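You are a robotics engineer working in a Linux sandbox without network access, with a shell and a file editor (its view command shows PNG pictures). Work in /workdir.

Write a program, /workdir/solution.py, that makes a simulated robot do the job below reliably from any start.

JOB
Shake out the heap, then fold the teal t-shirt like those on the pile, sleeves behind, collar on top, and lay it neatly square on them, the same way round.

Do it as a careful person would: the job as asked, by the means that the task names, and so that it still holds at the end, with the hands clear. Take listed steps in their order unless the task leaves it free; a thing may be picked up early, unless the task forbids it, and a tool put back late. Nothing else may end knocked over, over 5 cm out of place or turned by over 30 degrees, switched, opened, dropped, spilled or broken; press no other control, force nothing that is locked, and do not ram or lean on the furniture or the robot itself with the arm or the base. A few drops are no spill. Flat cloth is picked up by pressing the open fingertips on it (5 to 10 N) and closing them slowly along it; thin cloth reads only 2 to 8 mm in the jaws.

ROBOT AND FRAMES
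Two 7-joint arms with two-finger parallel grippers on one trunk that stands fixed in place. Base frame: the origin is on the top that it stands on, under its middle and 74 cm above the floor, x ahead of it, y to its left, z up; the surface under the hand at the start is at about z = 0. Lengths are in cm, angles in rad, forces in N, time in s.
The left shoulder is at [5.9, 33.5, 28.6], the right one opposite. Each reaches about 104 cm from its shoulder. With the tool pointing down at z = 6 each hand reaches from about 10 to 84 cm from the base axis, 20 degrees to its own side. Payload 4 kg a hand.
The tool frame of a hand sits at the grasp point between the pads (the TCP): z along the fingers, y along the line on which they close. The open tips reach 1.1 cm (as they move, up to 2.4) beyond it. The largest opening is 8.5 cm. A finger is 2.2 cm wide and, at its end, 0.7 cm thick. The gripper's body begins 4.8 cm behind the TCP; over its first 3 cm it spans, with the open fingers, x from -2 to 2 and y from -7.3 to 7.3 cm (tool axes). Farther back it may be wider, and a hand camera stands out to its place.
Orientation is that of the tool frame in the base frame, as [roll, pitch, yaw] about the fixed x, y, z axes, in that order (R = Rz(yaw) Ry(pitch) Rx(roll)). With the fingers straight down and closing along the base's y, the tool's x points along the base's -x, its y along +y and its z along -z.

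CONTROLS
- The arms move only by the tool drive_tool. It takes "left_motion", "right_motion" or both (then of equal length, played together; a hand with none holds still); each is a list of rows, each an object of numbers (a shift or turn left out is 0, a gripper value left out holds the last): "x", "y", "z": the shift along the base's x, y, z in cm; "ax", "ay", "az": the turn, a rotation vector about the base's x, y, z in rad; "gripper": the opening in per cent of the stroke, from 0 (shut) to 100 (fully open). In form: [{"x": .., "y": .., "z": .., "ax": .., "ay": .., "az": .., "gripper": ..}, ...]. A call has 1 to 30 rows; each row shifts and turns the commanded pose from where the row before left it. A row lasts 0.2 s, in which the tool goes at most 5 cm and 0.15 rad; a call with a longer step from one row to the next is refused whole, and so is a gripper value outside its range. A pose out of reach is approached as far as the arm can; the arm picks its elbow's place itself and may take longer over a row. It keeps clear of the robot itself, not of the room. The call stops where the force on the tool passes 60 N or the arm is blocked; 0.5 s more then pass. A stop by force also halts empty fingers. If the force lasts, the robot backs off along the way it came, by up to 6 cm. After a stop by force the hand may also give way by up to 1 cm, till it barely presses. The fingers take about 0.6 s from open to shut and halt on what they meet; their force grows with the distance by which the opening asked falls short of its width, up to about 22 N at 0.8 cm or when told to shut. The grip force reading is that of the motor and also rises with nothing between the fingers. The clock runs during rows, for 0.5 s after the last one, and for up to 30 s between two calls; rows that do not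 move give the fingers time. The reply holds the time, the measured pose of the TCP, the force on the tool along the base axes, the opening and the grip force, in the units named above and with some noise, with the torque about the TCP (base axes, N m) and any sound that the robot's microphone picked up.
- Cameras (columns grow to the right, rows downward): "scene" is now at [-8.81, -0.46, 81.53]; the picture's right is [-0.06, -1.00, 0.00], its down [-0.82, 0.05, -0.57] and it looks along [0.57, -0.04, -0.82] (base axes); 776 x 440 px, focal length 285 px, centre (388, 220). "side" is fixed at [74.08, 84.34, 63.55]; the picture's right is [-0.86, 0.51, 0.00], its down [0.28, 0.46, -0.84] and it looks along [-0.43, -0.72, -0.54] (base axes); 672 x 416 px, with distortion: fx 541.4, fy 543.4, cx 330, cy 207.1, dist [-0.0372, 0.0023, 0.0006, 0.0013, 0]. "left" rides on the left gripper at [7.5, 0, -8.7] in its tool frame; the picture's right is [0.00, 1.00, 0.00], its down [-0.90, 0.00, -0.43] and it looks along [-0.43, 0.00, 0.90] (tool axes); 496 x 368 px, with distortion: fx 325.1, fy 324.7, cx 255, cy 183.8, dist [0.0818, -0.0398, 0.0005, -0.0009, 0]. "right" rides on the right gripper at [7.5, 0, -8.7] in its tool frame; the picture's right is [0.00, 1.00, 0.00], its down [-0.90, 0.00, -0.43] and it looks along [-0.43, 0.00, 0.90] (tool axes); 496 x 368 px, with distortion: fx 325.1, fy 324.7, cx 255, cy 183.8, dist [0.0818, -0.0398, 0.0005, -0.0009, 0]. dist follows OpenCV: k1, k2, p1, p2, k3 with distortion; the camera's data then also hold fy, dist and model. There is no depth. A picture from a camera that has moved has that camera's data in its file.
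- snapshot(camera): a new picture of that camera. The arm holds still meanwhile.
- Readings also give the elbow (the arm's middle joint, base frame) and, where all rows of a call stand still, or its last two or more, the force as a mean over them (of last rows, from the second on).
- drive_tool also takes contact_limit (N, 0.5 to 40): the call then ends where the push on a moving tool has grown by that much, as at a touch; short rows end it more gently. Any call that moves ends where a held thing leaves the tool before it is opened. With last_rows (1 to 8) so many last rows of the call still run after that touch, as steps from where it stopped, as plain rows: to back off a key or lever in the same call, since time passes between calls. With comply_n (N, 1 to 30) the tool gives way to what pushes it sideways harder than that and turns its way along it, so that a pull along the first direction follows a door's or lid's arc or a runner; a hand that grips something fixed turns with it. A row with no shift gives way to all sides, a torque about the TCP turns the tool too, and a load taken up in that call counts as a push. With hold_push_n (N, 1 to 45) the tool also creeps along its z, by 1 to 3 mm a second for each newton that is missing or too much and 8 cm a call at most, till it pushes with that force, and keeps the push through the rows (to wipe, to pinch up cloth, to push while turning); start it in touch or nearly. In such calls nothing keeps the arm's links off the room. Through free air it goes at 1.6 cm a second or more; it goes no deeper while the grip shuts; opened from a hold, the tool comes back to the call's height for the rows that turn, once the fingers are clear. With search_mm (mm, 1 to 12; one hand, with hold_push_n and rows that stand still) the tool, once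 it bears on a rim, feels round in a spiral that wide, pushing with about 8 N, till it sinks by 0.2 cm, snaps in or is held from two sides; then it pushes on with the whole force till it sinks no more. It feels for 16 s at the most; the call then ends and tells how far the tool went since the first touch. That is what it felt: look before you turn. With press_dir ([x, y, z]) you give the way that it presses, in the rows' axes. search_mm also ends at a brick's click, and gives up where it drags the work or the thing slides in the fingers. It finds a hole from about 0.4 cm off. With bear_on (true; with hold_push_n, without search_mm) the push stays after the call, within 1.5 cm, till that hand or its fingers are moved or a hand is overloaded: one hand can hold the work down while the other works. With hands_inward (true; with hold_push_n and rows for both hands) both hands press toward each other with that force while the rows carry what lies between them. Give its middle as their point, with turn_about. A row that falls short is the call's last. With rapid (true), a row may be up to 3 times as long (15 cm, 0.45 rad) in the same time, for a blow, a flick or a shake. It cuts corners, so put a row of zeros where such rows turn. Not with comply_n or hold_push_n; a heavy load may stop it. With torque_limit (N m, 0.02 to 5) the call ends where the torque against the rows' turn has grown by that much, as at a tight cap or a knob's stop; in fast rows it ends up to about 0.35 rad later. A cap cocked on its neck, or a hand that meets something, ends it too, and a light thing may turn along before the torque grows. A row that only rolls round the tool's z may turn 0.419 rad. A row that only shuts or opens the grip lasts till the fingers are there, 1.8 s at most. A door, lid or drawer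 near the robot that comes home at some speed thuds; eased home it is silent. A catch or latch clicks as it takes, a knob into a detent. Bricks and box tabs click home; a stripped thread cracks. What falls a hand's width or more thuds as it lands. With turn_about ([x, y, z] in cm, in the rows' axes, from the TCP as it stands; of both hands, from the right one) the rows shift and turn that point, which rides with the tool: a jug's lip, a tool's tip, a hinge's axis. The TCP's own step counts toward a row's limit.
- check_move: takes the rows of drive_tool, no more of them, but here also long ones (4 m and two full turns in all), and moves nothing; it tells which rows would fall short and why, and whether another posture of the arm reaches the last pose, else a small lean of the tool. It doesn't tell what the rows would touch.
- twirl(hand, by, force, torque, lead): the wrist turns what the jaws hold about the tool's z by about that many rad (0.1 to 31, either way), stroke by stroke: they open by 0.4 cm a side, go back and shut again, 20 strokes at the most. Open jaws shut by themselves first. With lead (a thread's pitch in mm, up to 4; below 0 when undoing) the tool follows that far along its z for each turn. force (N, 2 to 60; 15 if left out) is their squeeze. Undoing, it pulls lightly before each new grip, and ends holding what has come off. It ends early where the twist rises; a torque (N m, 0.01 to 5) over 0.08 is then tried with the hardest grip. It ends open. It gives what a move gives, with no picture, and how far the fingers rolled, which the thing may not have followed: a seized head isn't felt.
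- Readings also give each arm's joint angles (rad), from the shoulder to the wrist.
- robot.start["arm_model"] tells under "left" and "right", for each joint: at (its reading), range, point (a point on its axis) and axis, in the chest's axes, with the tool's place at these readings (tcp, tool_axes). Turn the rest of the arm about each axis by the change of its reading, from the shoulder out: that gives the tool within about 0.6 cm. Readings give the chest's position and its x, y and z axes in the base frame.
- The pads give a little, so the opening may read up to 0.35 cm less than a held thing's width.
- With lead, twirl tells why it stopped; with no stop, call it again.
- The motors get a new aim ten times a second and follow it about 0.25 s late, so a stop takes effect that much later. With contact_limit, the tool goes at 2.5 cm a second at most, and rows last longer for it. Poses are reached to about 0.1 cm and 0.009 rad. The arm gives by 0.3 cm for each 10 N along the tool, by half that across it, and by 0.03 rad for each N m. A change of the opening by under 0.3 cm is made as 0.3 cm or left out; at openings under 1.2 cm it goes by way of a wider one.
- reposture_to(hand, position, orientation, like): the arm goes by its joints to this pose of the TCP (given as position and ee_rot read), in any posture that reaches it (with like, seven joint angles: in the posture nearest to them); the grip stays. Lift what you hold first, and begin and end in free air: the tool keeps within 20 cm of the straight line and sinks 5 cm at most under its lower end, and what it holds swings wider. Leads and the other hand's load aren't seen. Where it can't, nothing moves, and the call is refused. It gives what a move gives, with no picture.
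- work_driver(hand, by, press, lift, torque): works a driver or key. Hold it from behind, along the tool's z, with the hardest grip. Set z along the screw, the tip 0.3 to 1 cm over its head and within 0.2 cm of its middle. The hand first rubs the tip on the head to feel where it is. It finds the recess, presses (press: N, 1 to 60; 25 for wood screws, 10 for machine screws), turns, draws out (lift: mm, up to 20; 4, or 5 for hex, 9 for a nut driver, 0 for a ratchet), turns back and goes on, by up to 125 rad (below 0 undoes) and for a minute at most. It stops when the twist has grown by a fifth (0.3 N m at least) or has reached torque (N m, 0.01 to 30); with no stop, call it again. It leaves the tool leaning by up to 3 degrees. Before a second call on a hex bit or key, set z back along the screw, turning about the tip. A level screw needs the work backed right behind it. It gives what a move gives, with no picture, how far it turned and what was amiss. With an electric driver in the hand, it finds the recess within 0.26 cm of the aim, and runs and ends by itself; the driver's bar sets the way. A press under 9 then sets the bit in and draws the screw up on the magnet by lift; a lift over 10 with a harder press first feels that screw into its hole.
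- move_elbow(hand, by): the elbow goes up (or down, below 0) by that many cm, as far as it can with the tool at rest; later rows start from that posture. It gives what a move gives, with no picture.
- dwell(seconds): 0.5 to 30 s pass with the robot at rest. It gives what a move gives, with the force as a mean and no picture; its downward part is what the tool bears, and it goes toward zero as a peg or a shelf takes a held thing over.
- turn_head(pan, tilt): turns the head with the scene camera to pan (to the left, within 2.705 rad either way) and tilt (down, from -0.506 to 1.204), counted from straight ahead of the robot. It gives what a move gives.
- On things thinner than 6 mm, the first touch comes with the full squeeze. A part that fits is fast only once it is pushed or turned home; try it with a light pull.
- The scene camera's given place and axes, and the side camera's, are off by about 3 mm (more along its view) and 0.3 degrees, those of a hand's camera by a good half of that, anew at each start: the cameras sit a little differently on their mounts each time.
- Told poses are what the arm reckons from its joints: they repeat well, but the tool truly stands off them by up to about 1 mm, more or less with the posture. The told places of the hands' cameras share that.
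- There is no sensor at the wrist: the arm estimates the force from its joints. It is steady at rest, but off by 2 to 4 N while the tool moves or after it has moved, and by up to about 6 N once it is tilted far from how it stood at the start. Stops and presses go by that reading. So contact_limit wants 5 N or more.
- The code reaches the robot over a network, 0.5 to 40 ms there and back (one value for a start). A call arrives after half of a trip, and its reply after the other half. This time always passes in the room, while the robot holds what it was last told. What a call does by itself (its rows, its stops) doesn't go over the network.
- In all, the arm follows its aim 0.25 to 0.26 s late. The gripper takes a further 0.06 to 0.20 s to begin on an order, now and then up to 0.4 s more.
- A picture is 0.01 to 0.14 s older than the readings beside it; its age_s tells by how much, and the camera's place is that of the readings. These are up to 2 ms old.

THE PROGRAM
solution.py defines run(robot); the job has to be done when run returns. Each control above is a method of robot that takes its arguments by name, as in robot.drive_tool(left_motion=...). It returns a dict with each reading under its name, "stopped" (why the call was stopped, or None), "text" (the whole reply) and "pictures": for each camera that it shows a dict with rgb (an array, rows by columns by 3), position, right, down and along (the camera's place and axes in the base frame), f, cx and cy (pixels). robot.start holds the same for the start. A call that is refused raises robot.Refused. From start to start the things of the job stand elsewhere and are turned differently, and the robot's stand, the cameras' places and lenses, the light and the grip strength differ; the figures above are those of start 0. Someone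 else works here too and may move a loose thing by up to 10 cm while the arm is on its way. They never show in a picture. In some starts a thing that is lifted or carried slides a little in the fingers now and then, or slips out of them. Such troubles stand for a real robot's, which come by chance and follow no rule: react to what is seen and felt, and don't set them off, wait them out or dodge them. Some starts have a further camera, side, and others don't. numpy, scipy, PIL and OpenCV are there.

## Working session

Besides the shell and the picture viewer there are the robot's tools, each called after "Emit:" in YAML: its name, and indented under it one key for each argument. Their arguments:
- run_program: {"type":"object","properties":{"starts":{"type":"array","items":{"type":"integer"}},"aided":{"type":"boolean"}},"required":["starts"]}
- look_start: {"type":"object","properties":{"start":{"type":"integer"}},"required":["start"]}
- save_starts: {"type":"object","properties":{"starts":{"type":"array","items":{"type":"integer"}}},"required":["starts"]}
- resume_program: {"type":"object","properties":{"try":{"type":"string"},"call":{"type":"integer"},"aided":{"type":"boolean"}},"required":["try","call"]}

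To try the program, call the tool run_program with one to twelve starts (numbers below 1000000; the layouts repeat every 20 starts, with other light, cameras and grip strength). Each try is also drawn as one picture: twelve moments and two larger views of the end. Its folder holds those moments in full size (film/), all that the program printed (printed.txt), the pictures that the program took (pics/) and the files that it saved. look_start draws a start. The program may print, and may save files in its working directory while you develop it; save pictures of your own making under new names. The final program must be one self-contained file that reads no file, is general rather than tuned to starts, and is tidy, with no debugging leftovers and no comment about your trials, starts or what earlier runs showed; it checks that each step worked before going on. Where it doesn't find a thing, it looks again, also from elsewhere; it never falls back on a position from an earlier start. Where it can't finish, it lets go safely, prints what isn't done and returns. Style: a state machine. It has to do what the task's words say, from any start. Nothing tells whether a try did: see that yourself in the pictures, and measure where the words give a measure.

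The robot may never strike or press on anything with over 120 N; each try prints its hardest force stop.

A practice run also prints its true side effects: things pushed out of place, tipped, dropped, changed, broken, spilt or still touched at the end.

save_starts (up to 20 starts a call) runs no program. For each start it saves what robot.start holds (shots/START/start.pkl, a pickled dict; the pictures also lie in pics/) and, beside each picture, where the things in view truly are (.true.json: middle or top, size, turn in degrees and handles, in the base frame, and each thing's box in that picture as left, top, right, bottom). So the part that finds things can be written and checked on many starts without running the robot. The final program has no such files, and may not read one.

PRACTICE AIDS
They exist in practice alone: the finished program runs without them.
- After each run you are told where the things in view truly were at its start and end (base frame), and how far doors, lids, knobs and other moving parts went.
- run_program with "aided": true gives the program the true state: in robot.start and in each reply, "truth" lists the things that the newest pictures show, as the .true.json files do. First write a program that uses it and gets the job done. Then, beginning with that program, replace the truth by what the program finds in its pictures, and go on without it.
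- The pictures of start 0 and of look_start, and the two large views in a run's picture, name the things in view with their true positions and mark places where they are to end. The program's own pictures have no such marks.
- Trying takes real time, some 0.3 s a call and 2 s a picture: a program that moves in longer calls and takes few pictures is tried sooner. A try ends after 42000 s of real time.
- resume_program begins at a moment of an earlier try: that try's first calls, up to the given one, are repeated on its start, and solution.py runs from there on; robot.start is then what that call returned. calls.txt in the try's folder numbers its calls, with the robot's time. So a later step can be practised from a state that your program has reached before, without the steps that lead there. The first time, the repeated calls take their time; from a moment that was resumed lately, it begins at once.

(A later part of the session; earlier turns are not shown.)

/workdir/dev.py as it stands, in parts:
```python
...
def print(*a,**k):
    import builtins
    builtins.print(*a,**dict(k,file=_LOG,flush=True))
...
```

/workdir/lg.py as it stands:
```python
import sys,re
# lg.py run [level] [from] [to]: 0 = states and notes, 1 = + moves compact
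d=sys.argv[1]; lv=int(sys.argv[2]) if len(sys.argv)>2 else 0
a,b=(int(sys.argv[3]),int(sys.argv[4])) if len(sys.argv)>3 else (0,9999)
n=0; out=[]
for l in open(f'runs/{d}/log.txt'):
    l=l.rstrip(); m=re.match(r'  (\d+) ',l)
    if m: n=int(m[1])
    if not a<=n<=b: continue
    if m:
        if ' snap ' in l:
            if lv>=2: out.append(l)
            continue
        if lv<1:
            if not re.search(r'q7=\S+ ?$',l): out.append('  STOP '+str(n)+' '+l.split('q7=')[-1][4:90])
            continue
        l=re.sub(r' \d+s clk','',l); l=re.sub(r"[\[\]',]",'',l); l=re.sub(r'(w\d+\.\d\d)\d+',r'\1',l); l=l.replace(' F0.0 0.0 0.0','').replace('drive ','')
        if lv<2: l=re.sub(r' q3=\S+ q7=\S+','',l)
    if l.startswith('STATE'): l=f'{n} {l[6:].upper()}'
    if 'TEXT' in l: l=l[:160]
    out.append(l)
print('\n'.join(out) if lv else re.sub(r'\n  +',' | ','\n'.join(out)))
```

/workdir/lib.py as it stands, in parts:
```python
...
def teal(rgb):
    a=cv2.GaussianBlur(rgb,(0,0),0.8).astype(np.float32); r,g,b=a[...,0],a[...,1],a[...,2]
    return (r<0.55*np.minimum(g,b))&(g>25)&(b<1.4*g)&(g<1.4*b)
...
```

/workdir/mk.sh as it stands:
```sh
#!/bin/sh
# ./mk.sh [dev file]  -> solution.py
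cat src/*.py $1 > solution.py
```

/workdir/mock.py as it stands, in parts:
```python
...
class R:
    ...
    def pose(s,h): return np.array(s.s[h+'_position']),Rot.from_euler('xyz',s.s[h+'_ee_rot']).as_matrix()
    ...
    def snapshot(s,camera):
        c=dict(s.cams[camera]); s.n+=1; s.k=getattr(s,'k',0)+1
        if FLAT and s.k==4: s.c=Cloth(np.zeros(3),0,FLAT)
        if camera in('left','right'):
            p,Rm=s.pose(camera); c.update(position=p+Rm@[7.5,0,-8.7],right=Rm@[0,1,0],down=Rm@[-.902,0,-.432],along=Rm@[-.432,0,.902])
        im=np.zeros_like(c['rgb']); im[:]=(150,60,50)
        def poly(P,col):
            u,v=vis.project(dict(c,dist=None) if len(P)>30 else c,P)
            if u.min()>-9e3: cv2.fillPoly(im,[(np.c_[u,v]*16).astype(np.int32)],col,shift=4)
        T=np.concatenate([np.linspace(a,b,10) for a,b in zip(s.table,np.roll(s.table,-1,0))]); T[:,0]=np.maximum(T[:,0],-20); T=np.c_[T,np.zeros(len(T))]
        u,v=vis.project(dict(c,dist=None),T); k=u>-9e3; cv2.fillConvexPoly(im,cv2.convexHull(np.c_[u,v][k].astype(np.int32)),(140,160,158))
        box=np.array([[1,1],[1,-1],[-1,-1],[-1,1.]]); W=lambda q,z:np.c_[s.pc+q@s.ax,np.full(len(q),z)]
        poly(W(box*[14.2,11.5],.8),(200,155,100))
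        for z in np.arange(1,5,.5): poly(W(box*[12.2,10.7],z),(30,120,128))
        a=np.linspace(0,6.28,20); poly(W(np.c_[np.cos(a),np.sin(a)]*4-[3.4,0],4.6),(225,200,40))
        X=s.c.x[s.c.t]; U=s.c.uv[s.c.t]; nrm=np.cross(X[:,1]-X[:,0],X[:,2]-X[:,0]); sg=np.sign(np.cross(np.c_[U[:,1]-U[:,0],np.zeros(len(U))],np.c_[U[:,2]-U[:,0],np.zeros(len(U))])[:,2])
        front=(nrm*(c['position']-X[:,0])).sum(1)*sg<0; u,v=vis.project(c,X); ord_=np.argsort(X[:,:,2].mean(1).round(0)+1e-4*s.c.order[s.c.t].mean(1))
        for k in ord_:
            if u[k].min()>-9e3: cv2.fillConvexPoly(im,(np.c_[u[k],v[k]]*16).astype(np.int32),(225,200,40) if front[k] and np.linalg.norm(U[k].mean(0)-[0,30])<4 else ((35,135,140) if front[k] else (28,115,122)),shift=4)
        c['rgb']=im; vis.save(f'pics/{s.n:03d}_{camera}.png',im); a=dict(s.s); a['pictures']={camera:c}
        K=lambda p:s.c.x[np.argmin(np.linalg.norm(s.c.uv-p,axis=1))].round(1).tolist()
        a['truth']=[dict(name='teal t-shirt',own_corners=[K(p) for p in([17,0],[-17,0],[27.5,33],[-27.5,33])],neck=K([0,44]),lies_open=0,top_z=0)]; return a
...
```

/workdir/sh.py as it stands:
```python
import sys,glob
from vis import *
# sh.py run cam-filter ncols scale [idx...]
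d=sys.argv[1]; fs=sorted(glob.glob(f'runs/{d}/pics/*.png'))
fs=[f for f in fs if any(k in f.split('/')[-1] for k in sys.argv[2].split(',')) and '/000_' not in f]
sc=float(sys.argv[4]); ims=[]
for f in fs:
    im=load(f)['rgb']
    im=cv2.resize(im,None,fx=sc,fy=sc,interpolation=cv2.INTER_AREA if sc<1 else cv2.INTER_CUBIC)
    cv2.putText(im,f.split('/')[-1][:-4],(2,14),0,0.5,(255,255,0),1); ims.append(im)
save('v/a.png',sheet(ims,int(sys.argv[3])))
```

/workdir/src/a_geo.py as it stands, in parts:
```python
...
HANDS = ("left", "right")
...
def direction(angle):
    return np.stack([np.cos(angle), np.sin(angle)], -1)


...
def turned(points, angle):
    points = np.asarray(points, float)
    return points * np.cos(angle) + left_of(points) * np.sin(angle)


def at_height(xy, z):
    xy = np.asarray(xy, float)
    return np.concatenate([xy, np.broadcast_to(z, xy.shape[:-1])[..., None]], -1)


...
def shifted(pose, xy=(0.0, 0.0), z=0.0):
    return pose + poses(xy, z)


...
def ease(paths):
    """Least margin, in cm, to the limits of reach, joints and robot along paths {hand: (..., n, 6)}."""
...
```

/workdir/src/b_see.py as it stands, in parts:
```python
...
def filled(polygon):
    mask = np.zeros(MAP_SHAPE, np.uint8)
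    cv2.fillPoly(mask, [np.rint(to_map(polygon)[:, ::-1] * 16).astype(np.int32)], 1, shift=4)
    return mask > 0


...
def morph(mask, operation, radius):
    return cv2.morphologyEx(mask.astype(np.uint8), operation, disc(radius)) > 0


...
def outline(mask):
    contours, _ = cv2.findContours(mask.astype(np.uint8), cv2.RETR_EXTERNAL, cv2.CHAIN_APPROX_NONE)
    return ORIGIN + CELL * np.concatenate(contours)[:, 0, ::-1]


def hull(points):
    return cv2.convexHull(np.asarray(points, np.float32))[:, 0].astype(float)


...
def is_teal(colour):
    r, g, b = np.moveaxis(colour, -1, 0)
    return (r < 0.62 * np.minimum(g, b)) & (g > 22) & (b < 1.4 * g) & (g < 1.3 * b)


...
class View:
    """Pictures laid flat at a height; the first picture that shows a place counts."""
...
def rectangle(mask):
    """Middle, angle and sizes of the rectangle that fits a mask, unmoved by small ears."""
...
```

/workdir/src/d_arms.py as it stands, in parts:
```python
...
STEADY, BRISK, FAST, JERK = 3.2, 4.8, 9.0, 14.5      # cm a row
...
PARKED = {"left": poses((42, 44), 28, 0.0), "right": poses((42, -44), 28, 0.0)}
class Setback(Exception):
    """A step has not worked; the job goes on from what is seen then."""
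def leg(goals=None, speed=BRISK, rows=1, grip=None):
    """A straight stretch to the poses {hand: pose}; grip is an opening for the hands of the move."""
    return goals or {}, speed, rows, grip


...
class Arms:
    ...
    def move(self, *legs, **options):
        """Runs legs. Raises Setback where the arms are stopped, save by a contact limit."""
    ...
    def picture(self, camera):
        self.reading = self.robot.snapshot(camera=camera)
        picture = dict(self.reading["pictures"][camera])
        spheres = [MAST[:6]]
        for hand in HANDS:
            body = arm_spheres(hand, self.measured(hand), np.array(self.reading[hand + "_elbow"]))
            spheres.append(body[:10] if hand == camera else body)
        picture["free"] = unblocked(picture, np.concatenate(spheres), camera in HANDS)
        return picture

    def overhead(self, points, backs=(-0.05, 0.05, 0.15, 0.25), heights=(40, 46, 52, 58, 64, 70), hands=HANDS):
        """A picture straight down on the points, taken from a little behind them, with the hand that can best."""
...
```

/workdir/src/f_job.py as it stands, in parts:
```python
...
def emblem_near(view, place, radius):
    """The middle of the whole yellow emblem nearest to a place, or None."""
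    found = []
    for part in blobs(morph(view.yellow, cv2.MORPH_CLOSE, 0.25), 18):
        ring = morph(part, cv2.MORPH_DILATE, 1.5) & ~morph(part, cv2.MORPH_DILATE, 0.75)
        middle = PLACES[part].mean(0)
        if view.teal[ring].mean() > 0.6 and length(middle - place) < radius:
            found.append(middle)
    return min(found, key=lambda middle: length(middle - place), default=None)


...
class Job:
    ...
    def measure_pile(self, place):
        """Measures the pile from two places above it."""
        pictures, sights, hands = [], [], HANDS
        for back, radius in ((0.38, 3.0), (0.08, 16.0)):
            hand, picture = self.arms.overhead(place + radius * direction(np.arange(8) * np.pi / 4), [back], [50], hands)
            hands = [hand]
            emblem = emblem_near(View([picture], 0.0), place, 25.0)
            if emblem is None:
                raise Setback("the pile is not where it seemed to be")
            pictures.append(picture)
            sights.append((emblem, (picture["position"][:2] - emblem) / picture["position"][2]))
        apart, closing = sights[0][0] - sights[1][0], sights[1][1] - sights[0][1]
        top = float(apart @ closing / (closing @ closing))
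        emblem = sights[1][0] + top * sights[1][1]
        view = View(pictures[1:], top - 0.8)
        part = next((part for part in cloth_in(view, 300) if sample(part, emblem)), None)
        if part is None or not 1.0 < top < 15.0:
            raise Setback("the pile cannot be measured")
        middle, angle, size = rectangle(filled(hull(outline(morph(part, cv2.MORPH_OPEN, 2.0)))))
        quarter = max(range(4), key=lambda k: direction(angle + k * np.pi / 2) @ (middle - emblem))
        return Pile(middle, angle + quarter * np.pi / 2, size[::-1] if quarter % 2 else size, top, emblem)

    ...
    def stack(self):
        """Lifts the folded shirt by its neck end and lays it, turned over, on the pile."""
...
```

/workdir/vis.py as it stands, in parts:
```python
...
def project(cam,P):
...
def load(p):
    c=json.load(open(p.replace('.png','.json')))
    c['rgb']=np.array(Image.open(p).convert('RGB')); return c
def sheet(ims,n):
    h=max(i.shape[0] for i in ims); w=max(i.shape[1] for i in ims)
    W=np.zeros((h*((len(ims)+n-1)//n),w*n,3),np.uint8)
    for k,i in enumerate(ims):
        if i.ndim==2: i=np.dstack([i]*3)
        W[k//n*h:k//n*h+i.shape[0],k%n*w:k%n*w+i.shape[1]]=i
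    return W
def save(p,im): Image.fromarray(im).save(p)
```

Emit:
run_program:
  starts: [0,1,2,3,4,5,7,8,9,10,11,12]
  aided: true

```text
start 0: the program ran to its end; ended at 5 s after 3 calls; force stops 0; side effects: none; picture: runs/006_start0/film.png
truly, at the start (base frame, cm): teal t-shirt middle [35.9, 5.6, 3.5], its own corners (two of the hem, then the upper outer ends) [[30.0, 0.2, 0.2], [34.0, 6.9, 0.1], [44.1, -0.2, 0.1], [26.5, 6.5, 0.4]], the middle of its top edge [46.1, 8.3, 0.2], 17% lying open; folded teal t-shirt middle [29.4, 42.2, 3.9], turned -138.0 degrees; folded teal t-shirt middle [29.3, 41.3, 1.8], turned -139.0 degrees; shirt board middle [28.9, 42.2, 0.4], turned -139.0 degrees
truly, at the end (base frame, cm): teal t-shirt middle [35.9, 5.6, 3.5], its own corners (two of the hem, then the upper outer ends) [[30.0, 0.2, 0.2], [34.0, 6.9, 0.1], [44.1, -0.2, 0.1], [26.5, 6.5, 0.4]], the middle of its top edge [46.1, 8.3, 0.2], 17% lying open; folded teal t-shirt middle [29.4, 42.2, 3.9], turned -138.0 degrees; folded teal t-shirt middle [29.3, 41.3, 1.8], turned -139.0 degrees; shirt board middle [28.9, 42.2, 0.4], turned -139.0 degrees

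start 1: the program ran to its end; ended at 5 s after 3 calls; force stops 0; side effects: none; picture: runs/006_start1/film.png
truly, at the start (base frame, cm): teal t-shirt middle [36.2, 2.9, 3.5], its own corners (two of the hem, then the upper outer ends) [[42.2, 8.3, 0.2], [38.1, 1.6, 0.1], [28.0, 8.7, 0.1], [45.6, 2.0, 0.4]], the middle of its top edge [26.0, 0.2, 0.2], 17% lying open; folded teal t-shirt middle [29.7, 41.0, 3.9], turned -137.0 degrees; folded teal t-shirt middle [29.7, 40.1, 1.8], turned -139.0 degrees; shirt board middle [29.2, 41.0, 0.4], turned -138.0 degrees
truly, at the end (base frame, cm): teal t-shirt middle [36.2, 2.9, 3.5], its own corners (two of the hem, then the upper outer ends) [[42.2, 8.3, 0.2], [38.1, 1.6, 0.1], [28.0, 8.7, 0.1], [45.6, 2.0, 0.4]], the middle of its top edge [26.0, 0.2, 0.2], 17% lying open; folded teal t-shirt middle [29.7, 41.0, 3.9], turned -137.0 degrees; folded teal t-shirt middle [29.7, 40.1, 1.8], turned -139.0 degrees; shirt board middle [29.2, 41.0, 0.4], turned -138.0 degrees

start 2: the program ran to its end; ended at 5 s after 3 calls; force stops 0; side effects: none; picture: runs/006_start2/film.png
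truly, at the start (base frame, cm): teal t-shirt middle [35.9, 5.6, 3.5], its own corners (two of the hem, then the upper outer ends) [[30.0, 0.2, 0.2], [34.0, 6.9, 0.1], [44.1, -0.2, 0.1], [26.5, 6.5, 0.4]], the middle of its top edge [46.1, 8.3, 0.2], 17% lying open; folded teal t-shirt middle [29.0, 41.2, 3.9], turned -122.0 degrees; folded teal t-shirt middle [29.9, 40.8, 1.8], turned -124.0 degrees; shirt board middle [28.5, 41.1, 0.4], turned -123.0 degrees
truly, at the end (base frame, cm): teal t-shirt middle [35.9, 5.6, 3.5], its own corners (two of the hem, then the upper outer ends) [[30.0, 0.2, 0.2], [34.0, 6.9, 0.1], [44.1, -0.2, 0.1], [26.5, 6.5, 0.4]], the middle of its top edge [46.1, 8.3, 0.2], 17% lying open; folded teal t-shirt middle [29.0, 41.2, 3.9], turned -122.0 degrees; folded teal t-shirt middle [29.9, 40.8, 1.8], turned -124.0 degrees; shirt board middle [28.5, 41.1, 0.4], turned -123.0 degrees

start 3: the program ran to its end; ended at 5 s after 3 calls; force stops 0; side effects: none; picture: runs/006_start3/film.png
truly, at the start (base frame, cm): teal t-shirt middle [34.5, 4.4, 3.7], its own corners (two of the hem, then the upper outer ends) [[28.8, 8.3, 0.2], [34.1, 7.3, 0.2], [43.0, -2.7, 0.1], [29.0, 0.9, 0.5]], the middle of its top edge [36.6, 1.5, 5.7], 17% lying open; folded teal t-shirt middle [29.0, 39.8, 3.9], turned -142.0 degrees; folded teal t-shirt middle [28.7, 38.7, 1.8], turned -143.0 degrees; shirt board middle [28.5, 39.9, 0.4], turned -142.0 degrees
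truly, at the end (base frame, cm): teal t-shirt middle [34.5, 4.4, 3.7], its own corners (two of the hem, then the upper outer ends) [[28.8, 8.3, 0.2], [34.1, 7.3, 0.2], [43.0, -2.7, 0.1], [29.0, 0.9, 0.5]], the middle of its top edge [36.6, 1.5, 5.7], 17% lying open; folded teal t-shirt middle [29.0, 39.8, 3.9], turned -142.0 degrees; folded teal t-shirt middle [28.7, 38.7, 1.8], turned -143.0 degrees; shirt board middle [28.5, 39.9, 0.4], turned -142.0 degrees

start 4: the program ran to its end; ended at 5 s after 3 calls; force stops 0; side effects: none; picture: runs/006_start4/film.png
truly, at the start (base frame, cm): teal t-shirt middle [37.6, 4.1, 3.7], its own corners (two of the hem, then the upper outer ends) [[43.3, 0.2, 0.2], [38.0, 1.2, 0.2], [29.2, 11.2, 0.1], [43.1, 7.6, 0.5]], the middle of its top edge [35.5, 7.1, 5.7], 16% lying open; folded teal t-shirt middle [31.2, 39.4, 3.9], turned -123.0 degrees; folded teal t-shirt middle [32.1, 38.9, 1.8], turned -124.0 degrees; shirt board middle [30.7, 39.3, 0.4], turned -124.0 degrees
truly, at the end (base frame, cm): teal t-shirt middle [37.6, 4.1, 3.7], its own corners (two of the hem, then the upper outer ends) [[43.3, 0.2, 0.2], [38.0, 1.2, 0.2], [29.2, 11.2, 0.1], [43.1, 7.6, 0.5]], the middle of its top edge [35.5, 7.1, 5.7], 16% lying open; folded teal t-shirt middle [31.2, 39.4, 3.9], turned -123.0 degrees; folded teal t-shirt middle [32.1, 38.9, 1.8], turned -124.0 degrees; shirt board middle [30.7, 39.3, 0.4], turned -124.0 degrees

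start 5: the program ran to its end; ended at 5 s after 3 calls; force stops 0; side effects: none; picture: runs/006_start5/film.png
truly, at the start (base frame, cm): teal t-shirt middle [37.6, 4.1, 3.7], its own corners (two of the hem, then the upper outer ends) [[43.3, 0.2, 0.2], [38.0, 1.2, 0.2], [29.2, 11.2, 0.1], [43.1, 7.6, 0.5]], the middle of its top edge [35.5, 7.1, 5.7], 16% lying open; folded teal t-shirt middle [27.7, 41.2, 3.9], turned -131.0 degrees; folded teal t-shirt middle [28.4, 40.4, 1.8], turned -132.0 degrees; shirt board middle [27.2, 41.2, 0.4], turned -132.0 degrees
truly, at the end (base frame, cm): teal t-shirt middle [37.6, 4.1, 3.7], its own corners (two of the hem, then the upper outer ends) [[43.3, 0.2, 0.2], [38.0, 1.2, 0.2], [29.2, 11.2, 0.1], [43.1, 7.6, 0.5]], the middle of its top edge [35.5, 7.1, 5.7], 16% lying open; folded teal t-shirt middle [27.7, 41.2, 3.9], turned -131.0 degrees; folded teal t-shirt middle [28.4, 40.4, 1.8], turned -132.0 degrees; shirt board middle [27.2, 41.2, 0.4], turned -132.0 degrees

start 7: the program ran to its end; ended at 5 s after 3 calls; force stops 0; side effects: none; picture: runs/006_start7/film.png
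truly, at the start (base frame, cm): teal t-shirt middle [34.5, 4.4, 3.7], its own corners (two of the hem, then the upper outer ends) [[28.8, 8.3, 0.2], [34.1, 7.3, 0.2], [43.0, -2.7, 0.1], [29.0, 0.9, 0.5]], the middle of its top edge [36.6, 1.4, 5.7], 17% lying open; folded teal t-shirt middle [30.2, 38.3, 3.9], turned -138.0 degrees; folded teal t-shirt middle [30.2, 37.3, 1.8], turned -139.0 degrees; shirt board middle [29.7, 38.3, 0.4], turned -138.0 degrees
truly, at the end (base frame, cm): teal t-shirt middle [34.5, 4.4, 3.7], its own corners (two of the hem, then the upper outer ends) [[28.8, 8.3, 0.2], [34.1, 7.3, 0.2], [43.0, -2.7, 0.1], [29.0, 0.9, 0.5]], the middle of its top edge [36.6, 1.4, 5.7], 17% lying open; folded teal t-shirt middle [30.2, 38.3, 3.9], turned -138.0 degrees; folded teal t-shirt middle [30.2, 37.3, 1.8], turned -139.0 degrees; shirt board middle [29.7, 38.3, 0.4], turned -138.0 degrees

start 8: the program ran to its end; ended at 5 s after 3 calls; force stops 0; side effects: none; picture: runs/006_start8/film.png
truly, at the start (base frame, cm): teal t-shirt middle [36.2, 2.9, 3.5], its own corners (two of the hem, then the upper outer ends) [[42.2, 8.3, 0.2], [38.1, 1.6, 0.1], [28.0, 8.7, 0.1], [45.6, 2.1, 0.4]], the middle of its top edge [26.0, 0.2, 0.2], 17% lying open; folded teal t-shirt middle [27.7, 41.4, 3.9], turned -126.0 degrees; folded teal t-shirt middle [28.7, 40.9, 1.8], turned -127.0 degrees; shirt board middle [27.2, 41.3, 0.4], turned -126.0 degrees
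truly, at the end (base frame, cm): teal t-shirt middle [36.2, 2.9, 3.5], its own corners (two of the hem, then the upper outer ends) [[42.2, 8.3, 0.2], [38.1, 1.6, 0.1], [28.0, 8.7, 0.1], [45.6, 2.1, 0.4]], the middle of its top edge [26.0, 0.2, 0.2], 17% lying open; folded teal t-shirt middle [27.7, 41.4, 3.9], turned -126.0 degrees; folded teal t-shirt middle [28.7, 40.9, 1.8], turned -127.0 degrees; shirt board middle [27.2, 41.3, 0.4], turned -126.0 degrees

start 9: the program ran to its end; ended at 5 s after 3 calls; force stops 0; side effects: none; picture: runs/006_start9/film.png
truly, at the start (base frame, cm): teal t-shirt middle [36.2, 2.9, 3.5], its own corners (two of the hem, then the upper outer ends) [[42.2, 8.3, 0.2], [38.1, 1.6, 0.1], [28.0, 8.7, 0.1], [45.6, 2.0, 0.4]], the middle of its top edge [26.0, 0.2, 0.2], 17% lying open; folded teal t-shirt middle [27.9, 43.5, 3.9], turned -136.0 degrees; folded teal t-shirt middle [27.9, 42.7, 1.8], turned -137.0 degrees; shirt board middle [27.4, 43.5, 0.4], turned -136.0 degrees
truly, at the end (base frame, cm): teal t-shirt middle [36.2, 2.9, 3.5], its own corners (two of the hem, then the upper outer ends) [[42.2, 8.3, 0.2], [38.1, 1.6, 0.1], [28.0, 8.7, 0.1], [45.6, 2.0, 0.4]], the middle of its top edge [26.0, 0.2, 0.2], 17% lying open; folded teal t-shirt middle [27.9, 43.5, 3.9], turned -136.0 degrees; folded teal t-shirt middle [27.9, 42.7, 1.8], turned -137.0 degrees; shirt board middle [27.4, 43.5, 0.4], turned -136.0 degrees

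start 10: the program ran to its end; ended at 5 s after 3 calls; force stops 0; side effects: none; picture: runs/006_start10/film.png
truly, at the start (base frame, cm): teal t-shirt middle [37.6, 4.1, 3.7], its own corners (two of the hem, then the upper outer ends) [[43.3, 0.2, 0.2], [38.0, 1.2, 0.2], [29.2, 11.2, 0.1], [43.1, 7.6, 0.5]], the middle of its top edge [35.5, 7.1, 5.7], 16% lying open; folded teal t-shirt middle [30.4, 40.3, 3.9], turned -131.0 degrees; folded teal t-shirt middle [31.1, 39.5, 1.8], turned -132.0 degrees; shirt board middle [29.9, 40.3, 0.4], turned -131.0 degrees
truly, at the end (base frame, cm): teal t-shirt middle [37.6, 4.1, 3.7], its own corners (two of the hem, then the upper outer ends) [[43.3, 0.2, 0.2], [38.0, 1.2, 0.2], [29.2, 11.2, 0.1], [43.1, 7.6, 0.5]], the middle of its top edge [35.5, 7.1, 5.7], 16% lying open; folded teal t-shirt middle [30.4, 40.3, 3.9], turned -131.0 degrees; folded teal t-shirt middle [31.1, 39.5, 1.8], turned -132.0 degrees; shirt board middle [29.9, 40.3, 0.4], turned -131.0 degrees

start 11: the program ran to its end; ended at 5 s after 3 calls; force stops 0; side effects: none; picture: runs/006_start11/film.png
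truly, at the start (base frame, cm): teal t-shirt middle [37.6, 4.1, 3.7], its own corners (two of the hem, then the upper outer ends) [[43.3, 0.2, 0.2], [38.0, 1.2, 0.2], [29.2, 11.2, 0.1], [43.1, 7.6, 0.5]], the middle of its top edge [35.5, 7.0, 5.7], 16% lying open; folded teal t-shirt middle [29.3, 40.3, 3.9], turned -143.0 degrees; folded teal t-shirt middle [28.9, 39.1, 1.8], turned -145.0 degrees; shirt board middle [28.8, 40.4, 0.4], turned -144.0 degrees
truly, at the end (base frame, cm): teal t-shirt middle [37.6, 4.1, 3.7], its own corners (two of the hem, then the upper outer ends) [[43.3, 0.2, 0.2], [38.0, 1.2, 0.2], [29.2, 11.2, 0.1], [43.1, 7.6, 0.5]], the middle of its top edge [35.5, 7.0, 5.7], 16% lying open; folded teal t-shirt middle [29.3, 40.3, 3.9], turned -143.0 degrees; folded teal t-shirt middle [28.9, 39.1, 1.8], turned -145.0 degrees; shirt board middle [28.8, 40.4, 0.4], turned -144.0 degrees

start 12: the program ran to its end; ended at 5 s after 3 calls; force stops 0; side effects: none; picture: runs/006_start12/film.png
truly, at the start (base frame, cm): teal t-shirt middle [35.9, 5.6, 3.5], its own corners (two of the hem, then the upper outer ends) [[30.0, 0.2, 0.2], [34.0, 6.8, 0.1], [44.1, -0.2, 0.1], [26.5, 6.4, 0.4]], the middle of its top edge [46.1, 8.3, 0.2], 17% lying open; folded teal t-shirt middle [29.2, 39.7, 3.9], turned -131.0 degrees; folded teal t-shirt middle [29.9, 38.9, 1.8], turned -132.0 degrees; shirt board middle [28.7, 39.7, 0.4], turned -132.0 degrees
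truly, at the end (base frame, cm): teal t-shirt middle [35.9, 5.6, 3.5], its own corners (two of the hem, then the upper outer ends) [[30.0, 0.2, 0.2], [34.0, 6.8, 0.1], [44.1, -0.2, 0.1], [26.5, 6.4, 0.4]], the middle of its top edge [46.1, 8.3, 0.2], 17% lying open; folded teal t-shirt middle [29.2, 39.7, 3.9], turned -131.0 degrees; folded teal t-shirt middle [29.9, 38.9, 1.8], turned -132.0 degrees; shirt board middle [28.7, 39.7, 0.4], turned -132.0 degrees
```

```bash
cd /workdir && tail -12 runs/006_start0/log.txt | cut -c1-250; python3 -c "
import pickle,glob
a=pickle.load(open(glob.glob('runs/006_start0/snap*')[0],'rb'));print(list(a.keys()));print({k:(v if k!='rgb' else v.shape) for k,v in a['pictures']['scene'].items()}); print(a['text'][:1500])"
```

```text
  File "solution.py", line 1010, in survey
    view = View([self.arms.picture("scene")], 0.0)
                 ~~~~~~~~~~~~~~~~~^^^^^^^^^
  File "solution.py", line 709, in picture
    body = arm_spheres(hand, self.measured(hand), np.array(self.reading[hand + "_elbow"]))
                             ~~~~~~~~~~~~~^^^^^^
  File "solution.py", line 589, in measured
    axes = Rotation.from_euler("xyz", self.reading[hand + "_ee_rot"]).as_matrix()
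                                      ~~~~~~~~~~~~^^^^^^^^^^^^^^^^^^
KeyError: 'left_ee_rot'

END survey
['stopped', 'text', 'taken', 'truth', 'pictures', 'T']
{'position': array([-9.030e+00,  1.000e-02,  8.125e+01]), 'right': array([ 9.e-04, -1.e+00,  0.e+00]), 'down': array([-8.413e-01, -7.000e-04, -5.405e-01]), 'along': array([ 5.405e-01,  5.000e-04, -8.413e-01]), 'f': 284.9, 'cx': 388.0, 'cy': 220.0, 'age_s': 0.035, 'rgb': (440, 776, 3)}
taken
```

```bash
cd /workdir && python3 - <<'E'
p='src/d_arms.py'; s=open(p).read()
s=s.replace('''        self.reading = self.robot.snapshot(camera=camera)
        picture = dict(self.reading["pictures"][camera])
''','''        picture = dict(self.robot.snapshot(camera=camera)["pictures"][camera])
''')
open(p,'w').write(s)
p='mock.py'; s=open(p).read()
s=s.replace("a=dict(s.s); a['pictures']","a={}; a['pictures']")
open(p,'w').write(s)
E
sed -i 's/^MOST_SECONDS=.*/MOST_SECONDS=12/' dev.py; ./mk.sh dev.py; python3 mock.py 0 1 && python3 lg.py mock_0_1
```

```text
VARIANT {}
0 SURVEY | pile [29.4, 42.5] collar -45.5 [25.4, 22.4] top 3.5 emblem [-3.4, -0.0]
7 INSPECT | shirt area 376 long 32.9
9 SHAKE
GIVEUP too many attempts
END survey inspect shake
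```

Emit:
run_program:
  starts: [3,2]
  aided: true

```text
start 3: the program ran to its end; ended at 18 s after 9 calls; force stops 0; side effects: none; picture: runs/007_start3/film.png
truly, at the start (base frame, cm): teal t-shirt middle [34.5, 4.4, 3.7], its own corners (two of the hem, then the upper outer ends) [[28.8, 8.3, 0.2], [34.1, 7.3, 0.2], [43.0, -2.7, 0.1], [29.0, 0.9, 0.5]], the middle of its top edge [36.6, 1.5, 5.7], 17% lying open; folded teal t-shirt middle [29.0, 39.8, 3.9], turned -142.0 degrees; folded teal t-shirt middle [28.7, 38.7, 1.8], turned -143.0 degrees; shirt board middle [28.5, 39.9, 0.4], turned -142.0 degrees
truly, at the end (base frame, cm): teal t-shirt middle [34.5, 4.4, 3.7], its own corners (two of the hem, then the upper outer ends) [[28.8, 8.3, 0.2], [34.1, 7.3, 0.2], [43.0, -2.7, 0.1], [29.0, 0.9, 0.5]], the middle of its top edge [36.6, 1.5, 5.7], 17% lying open; folded teal t-shirt middle [29.0, 39.8, 3.9], turned -142.0 degrees; folded teal t-shirt middle [28.7, 38.7, 1.8], turned -143.0 degrees; shirt board middle [28.5, 39.9, 0.4], turned -142.0 degrees

start 2: the program ran to its end; ended at 18 s after 9 calls; force stops 0; side effects: none; picture: runs/007_start2/film.png
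truly, at the start (base frame, cm): teal t-shirt middle [35.9, 5.6, 3.5], its own corners (two of the hem, then the upper outer ends) [[30.0, 0.2, 0.2], [34.0, 6.9, 0.1], [44.1, -0.2, 0.1], [26.5, 6.5, 0.4]], the middle of its top edge [46.1, 8.3, 0.2], 17% lying open; folded teal t-shirt middle [29.0, 41.2, 3.9], turned -122.0 degrees; folded teal t-shirt middle [29.9, 40.8, 1.8], turned -124.0 degrees; shirt board middle [28.5, 41.1, 0.4], turned -123.0 degrees
truly, at the end (base frame, cm): teal t-shirt middle [35.9, 5.6, 3.5], its own corners (two of the hem, then the upper outer ends) [[30.0, 0.2, 0.2], [34.0, 6.9, 0.1], [44.1, -0.2, 0.1], [26.5, 6.5, 0.4]], the middle of its top edge [46.1, 8.3, 0.2], 17% lying open; folded teal t-shirt middle [29.0, 41.2, 3.9], turned -122.0 degrees; folded teal t-shirt middle [29.9, 40.8, 1.8], turned -124.0 degrees; shirt board middle [28.5, 41.1, 0.4], turned -123.0 degrees
```

```bash
cd /workdir; python3 lg.py 007_start3 1; python3 lg.py 007_start2 1; ls runs/007_start3 runs/007_start3/pics; python3 sh.py 007_start3 left,right,scene 3 0.7
```

```text
VARIANT {'side_lean': 0.0, 'half_lean': 0.0, 'drag': 3.0}
0 SURVEY
  1 1.5 turn_ 0 pan tilt l47.9 44.9 35.1 w8.51 F0.0 0.1 -0.1 r37.6 0.8 27.8 w8.51
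  2 5.0 13 rapid l42.0 44.0 30.3 w8.51 F0.8 0.5 0.8 r42.0 -44.0 30.4 w8.51 F3.0 -0.2 1.1
  4 8.5 10 rapid l42.1 44.0 30.3 w8.51 F0.3 0.9 0.2 r22.7 17.1 38.9 w8.51 F1.7 -0.2 -0.3
  6 11.0 4 rapid l42.1 44.0 30.3 w8.51 F0.2 0.8 -0.1 r29.2 31.1 39.0 w8.51 F0.7 -0.5 -1.6
  pile [29.5, 39.2] collar -52.0 [21.3, 20.8] top 3.4 emblem [-3.6, 0.8]
7 INSPECT
  8 17.5 11 rapid l42.1 44.0 30.3 w8.51 F0.3 0.8 0.0 r42.0 -44.0 30.4 w8.51 F1.1 2.4 0.7
  shirt area 255 long 21.8
GIVEUP too many attempts
END survey inspect
VARIANT {'side_lean': 0.0, 'half_lean': 0.0, 'drag': 3.0}
0 SURVEY
  1 1.3 turn_ 0 pan tilt l50.9 55.9 28.6 w8.51 F0.0 0.0 0.1 r37.4 4.1 32.5 w8.51 F-0.2 0.2 -0.2
  2 4.9 13 rapid l42.0 43.9 30.4 w8.51 F-1.0 0.1 -2.6 r41.9 -44.0 30.4 w8.51 F-1.5 0.4 1.7
  4 8.4 10 rapid l42.0 43.9 30.4 w8.51 F-0.7 0.2 -2.5 r23.6 19.3 38.9 w8.51 F-1.5 1.2 3.7
  6 11.1 4 rapid l42.0 43.9 30.4 w8.51 F-0.5 0.1 -2.3 r30.0 33.2 38.8 w8.51 F-1.9 0.7 1.0
  pile [29.8, 40.6] collar -33.0 [20.6, 20.4] top 4.5 emblem [-3.6, 0.7]
7 INSPECT
  8 18.1 11 rapid l42.0 43.9 30.4 w8.51 F-0.1 -0.4 -2.5 r42.1 -44.0 30.4 w8.51 F0.0 0.1 1.2
  shirt area 300 long 25.7
GIVEUP too many attempts
END survey inspect
runs/007_start3:
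calls.txt
film
film.png
log.txt
pics
printed.txt
snap_003_scene.pkl
snap_005_right.pkl
snap_007_right.pkl
snap_009_scene.pkl
solution.py
view_01_inspect.pkl

runs/007_start3/pics:
000_left.json
000_left.png
000_right.json
000_right.png
000_scene.json
000_scene.png
000_side.json
000_side.png
004_scene.json
004_scene.png
006_right.json
006_right.png
009_right.json
009_right.png
012_scene.json
012_scene.png
```

View /workdir/v/a.png

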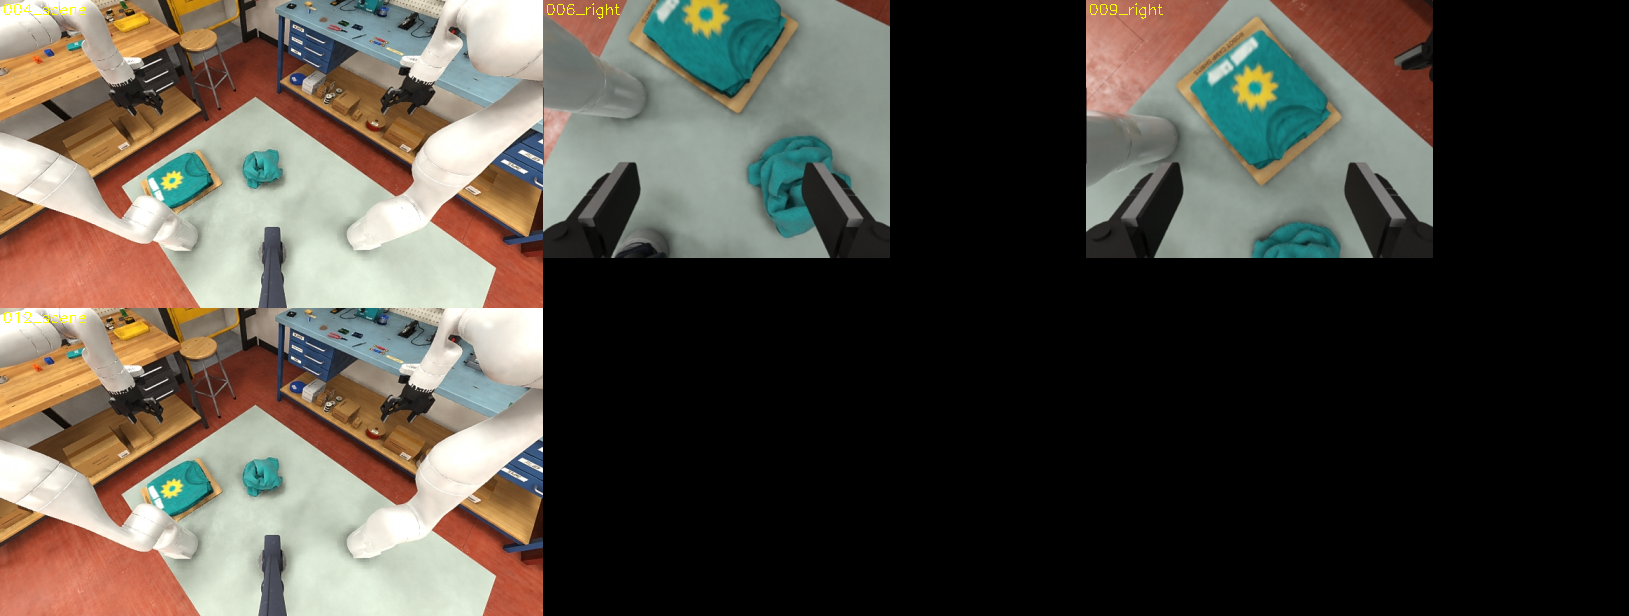

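```bash
cd /workdir && cat > t4.py <<'E'
from t3 import *
import vis,pickle,cv2
ims=[]
for d,T in (('007_start3',(29.0,39.8,-52)),('007_start2',(29.0,41.2,-32))):
    p=pickle.load(open(f'runs/{d}/snap_007_right.pkl','rb'))['pictures']['right']; p['free']=np.ones(p['rgb'].shape[:2],np.uint8)
    a,b=np.meshgrid(np.arange(18,-18,-.08),np.arange(16,-16,-.08),indexing='ij')
    P=at_height(np.array(T[:2])+turned(np.stack([a,b],-1),np.radians(T[2])),4.3)
    u,v,_=project(p,P); im=cv2.remap(p['rgb'],u.astype('f4'),v.astype('f4'),cv2.INTER_CUBIC)
    m=is_teal(im+1.0); im2=im.copy(); cv2.drawContours(im2,cv2.findContours(m.astype('u1'),1,1)[0],-1,(255,0,0),1)
    for k in range(-15,16,5): im2[int((18-k)/.08),::5]=255; im2[::5,int((16-k)/.08)]=255
    ims+=[im,im2]
vis.save('v/a.png',vis.sheet(ims,4))
E
python3 t4.py
```

```text
(no output)
```

View /workdir/v/a.png

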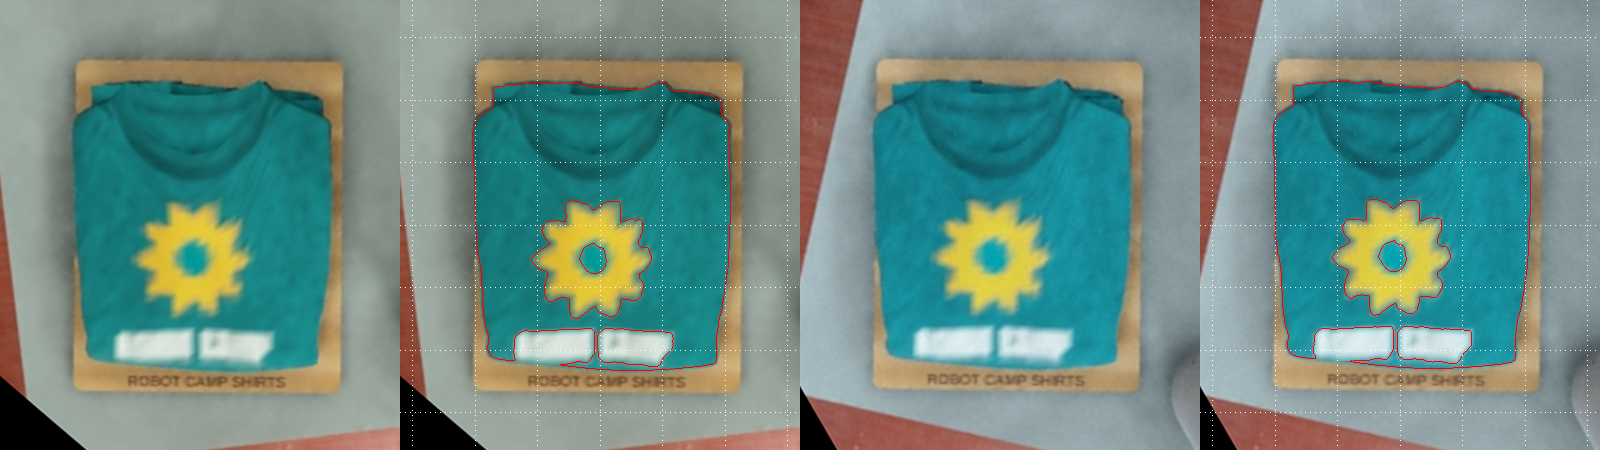

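```bash
cd /workdir && python3 - <<'E'
p='src/f_job.py'; s=open(p).read()
i=s.index("        pictures, sights, hands = [], [], HANDS"); j=s.index("        apart, closing =")
s=s[:i]+'''        hand, picture = self.arms.overhead(place + 16.0 * direction(np.arange(8) * np.pi / 4), heights=[50])
        here, other = self.arms.pose[hand], HANDS[hand == "left"]
        beside = [shifted(here, 15.0 * direction(here[3] + turn)) for turn in (-1.6, 1.6)]
        self.arms.move(leg({hand: max(beside, key=lambda p: ease({hand: p[None], other: PARKED[other][None]}))}, FAST))
        pictures, sights = [self.arms.picture(hand), picture], []
        for picture in pictures:
            emblem = emblem_near(View([picture], 0.0), place, 25.0)
            if emblem is None:
                raise Setback("the pile is not where it seemed to be")
            sights.append((emblem, (picture["position"][:2] - emblem) / picture["position"][2]))
'''+s[j:]
s=s.replace("rectangle(filled(hull(outline(morph(part, cv2.MORPH_OPEN, 2.0)))))","rectangle(filled(hull(outline(part))))")
s=s.replace("view = View(pictures[1:], top - 0.8)","view = View(pictures[1:], top - 0.6)")
s=s.replace("if view.teal[ring].mean() > 0.6 and","if view.teal[ring].mean() > 0.6 and view.seen[ring].all() and")
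open(p,'w').write(s)
E
sed -i 's/^MOST_SECONDS=.*/MOST_SECONDS=12/' dev.py; ./mk.sh dev.py; for i in 0 3 6; do python3 mock.py $i 1 && python3 lg.py mock_${i}_1 | head -4; done; sed -i 's/^MOST_SECONDS=.*/MOST_SECONDS=175/' dev.py; ./mk.sh dev.py
```

```text
VARIANT {}
0 SURVEY | pile [29.5, 42.4] collar -46.5 [24.8, 21.8] top 4.6 emblem [-3.3, -0.1]
7 INSPECT | shirt area 376 long 32.9
9 SHAKE
VARIANT {'side_lean': 0.0, 'half_lean': 0.0, 'drag': 3.0}
0 SURVEY | pile [29.1, 40.0] collar -51.5 [24.8, 21.9] top 4.5 emblem [-3.3, -0.1]
7 INSPECT | shirt area 374 long 32.8
9 SHAKE
IK short 12 left [ 3.9 25.6 47.1] 0.14 [ 1.57 -0.28 -0.04  1.62 -0.06  2.04 -1.24]
IK short 12 left [ 4.  29.4 49.7] 0.3 [ 1.7  -0.31  0.04  1.54 -0.07  2.04 -1.6 ]
IK short 12 left [ 4.1 33.2 52.3] 0.46 [ 1.97 -0.34  0.16  1.41 -0.14  2.04 -2.1 ]
IK short 12 left [ 4.2 37.  55. ] 0.39 [ 2.76 -0.46  0.34  1.37 -0.37  2.04 -3.05]
IK short 12 left [ 4.3 40.8 57.6] 1.28 [ 2.78 -0.11  0.47  0.03 -0.85  2.04 -3.05]
IK short 12 left [ 4.4 44.5 60.2] 1.21 [ 3.05  0.08  0.68  0.03 -0.43  2.04 -3.05]
IK short 12 left [ 4.5 48.3 62.8] 1.47 [ 3.05  0.08  1.1   0.03 -0.55  2.04 -3.05]
IK short 12 left [ 4.6 52.1 65.4] 1.75 [ 3.05 -0.1   1.88  0.03 -0.62  2.04 -3.05]
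IK short 12 left [ 4.7 55.9 68. ] 0.39 [-0.46 -0.37  0.07  0.92  0.83  2.01 -0.77]
VARIANT {}
0 SURVEY | pile [51.6, -11.1] collar -118.0 [24.9, 21.9] top 4.6 emblem [-3.4, -0.2]
7 INSPECT | shirt area 364 long 32.4
9 SHAKE
```

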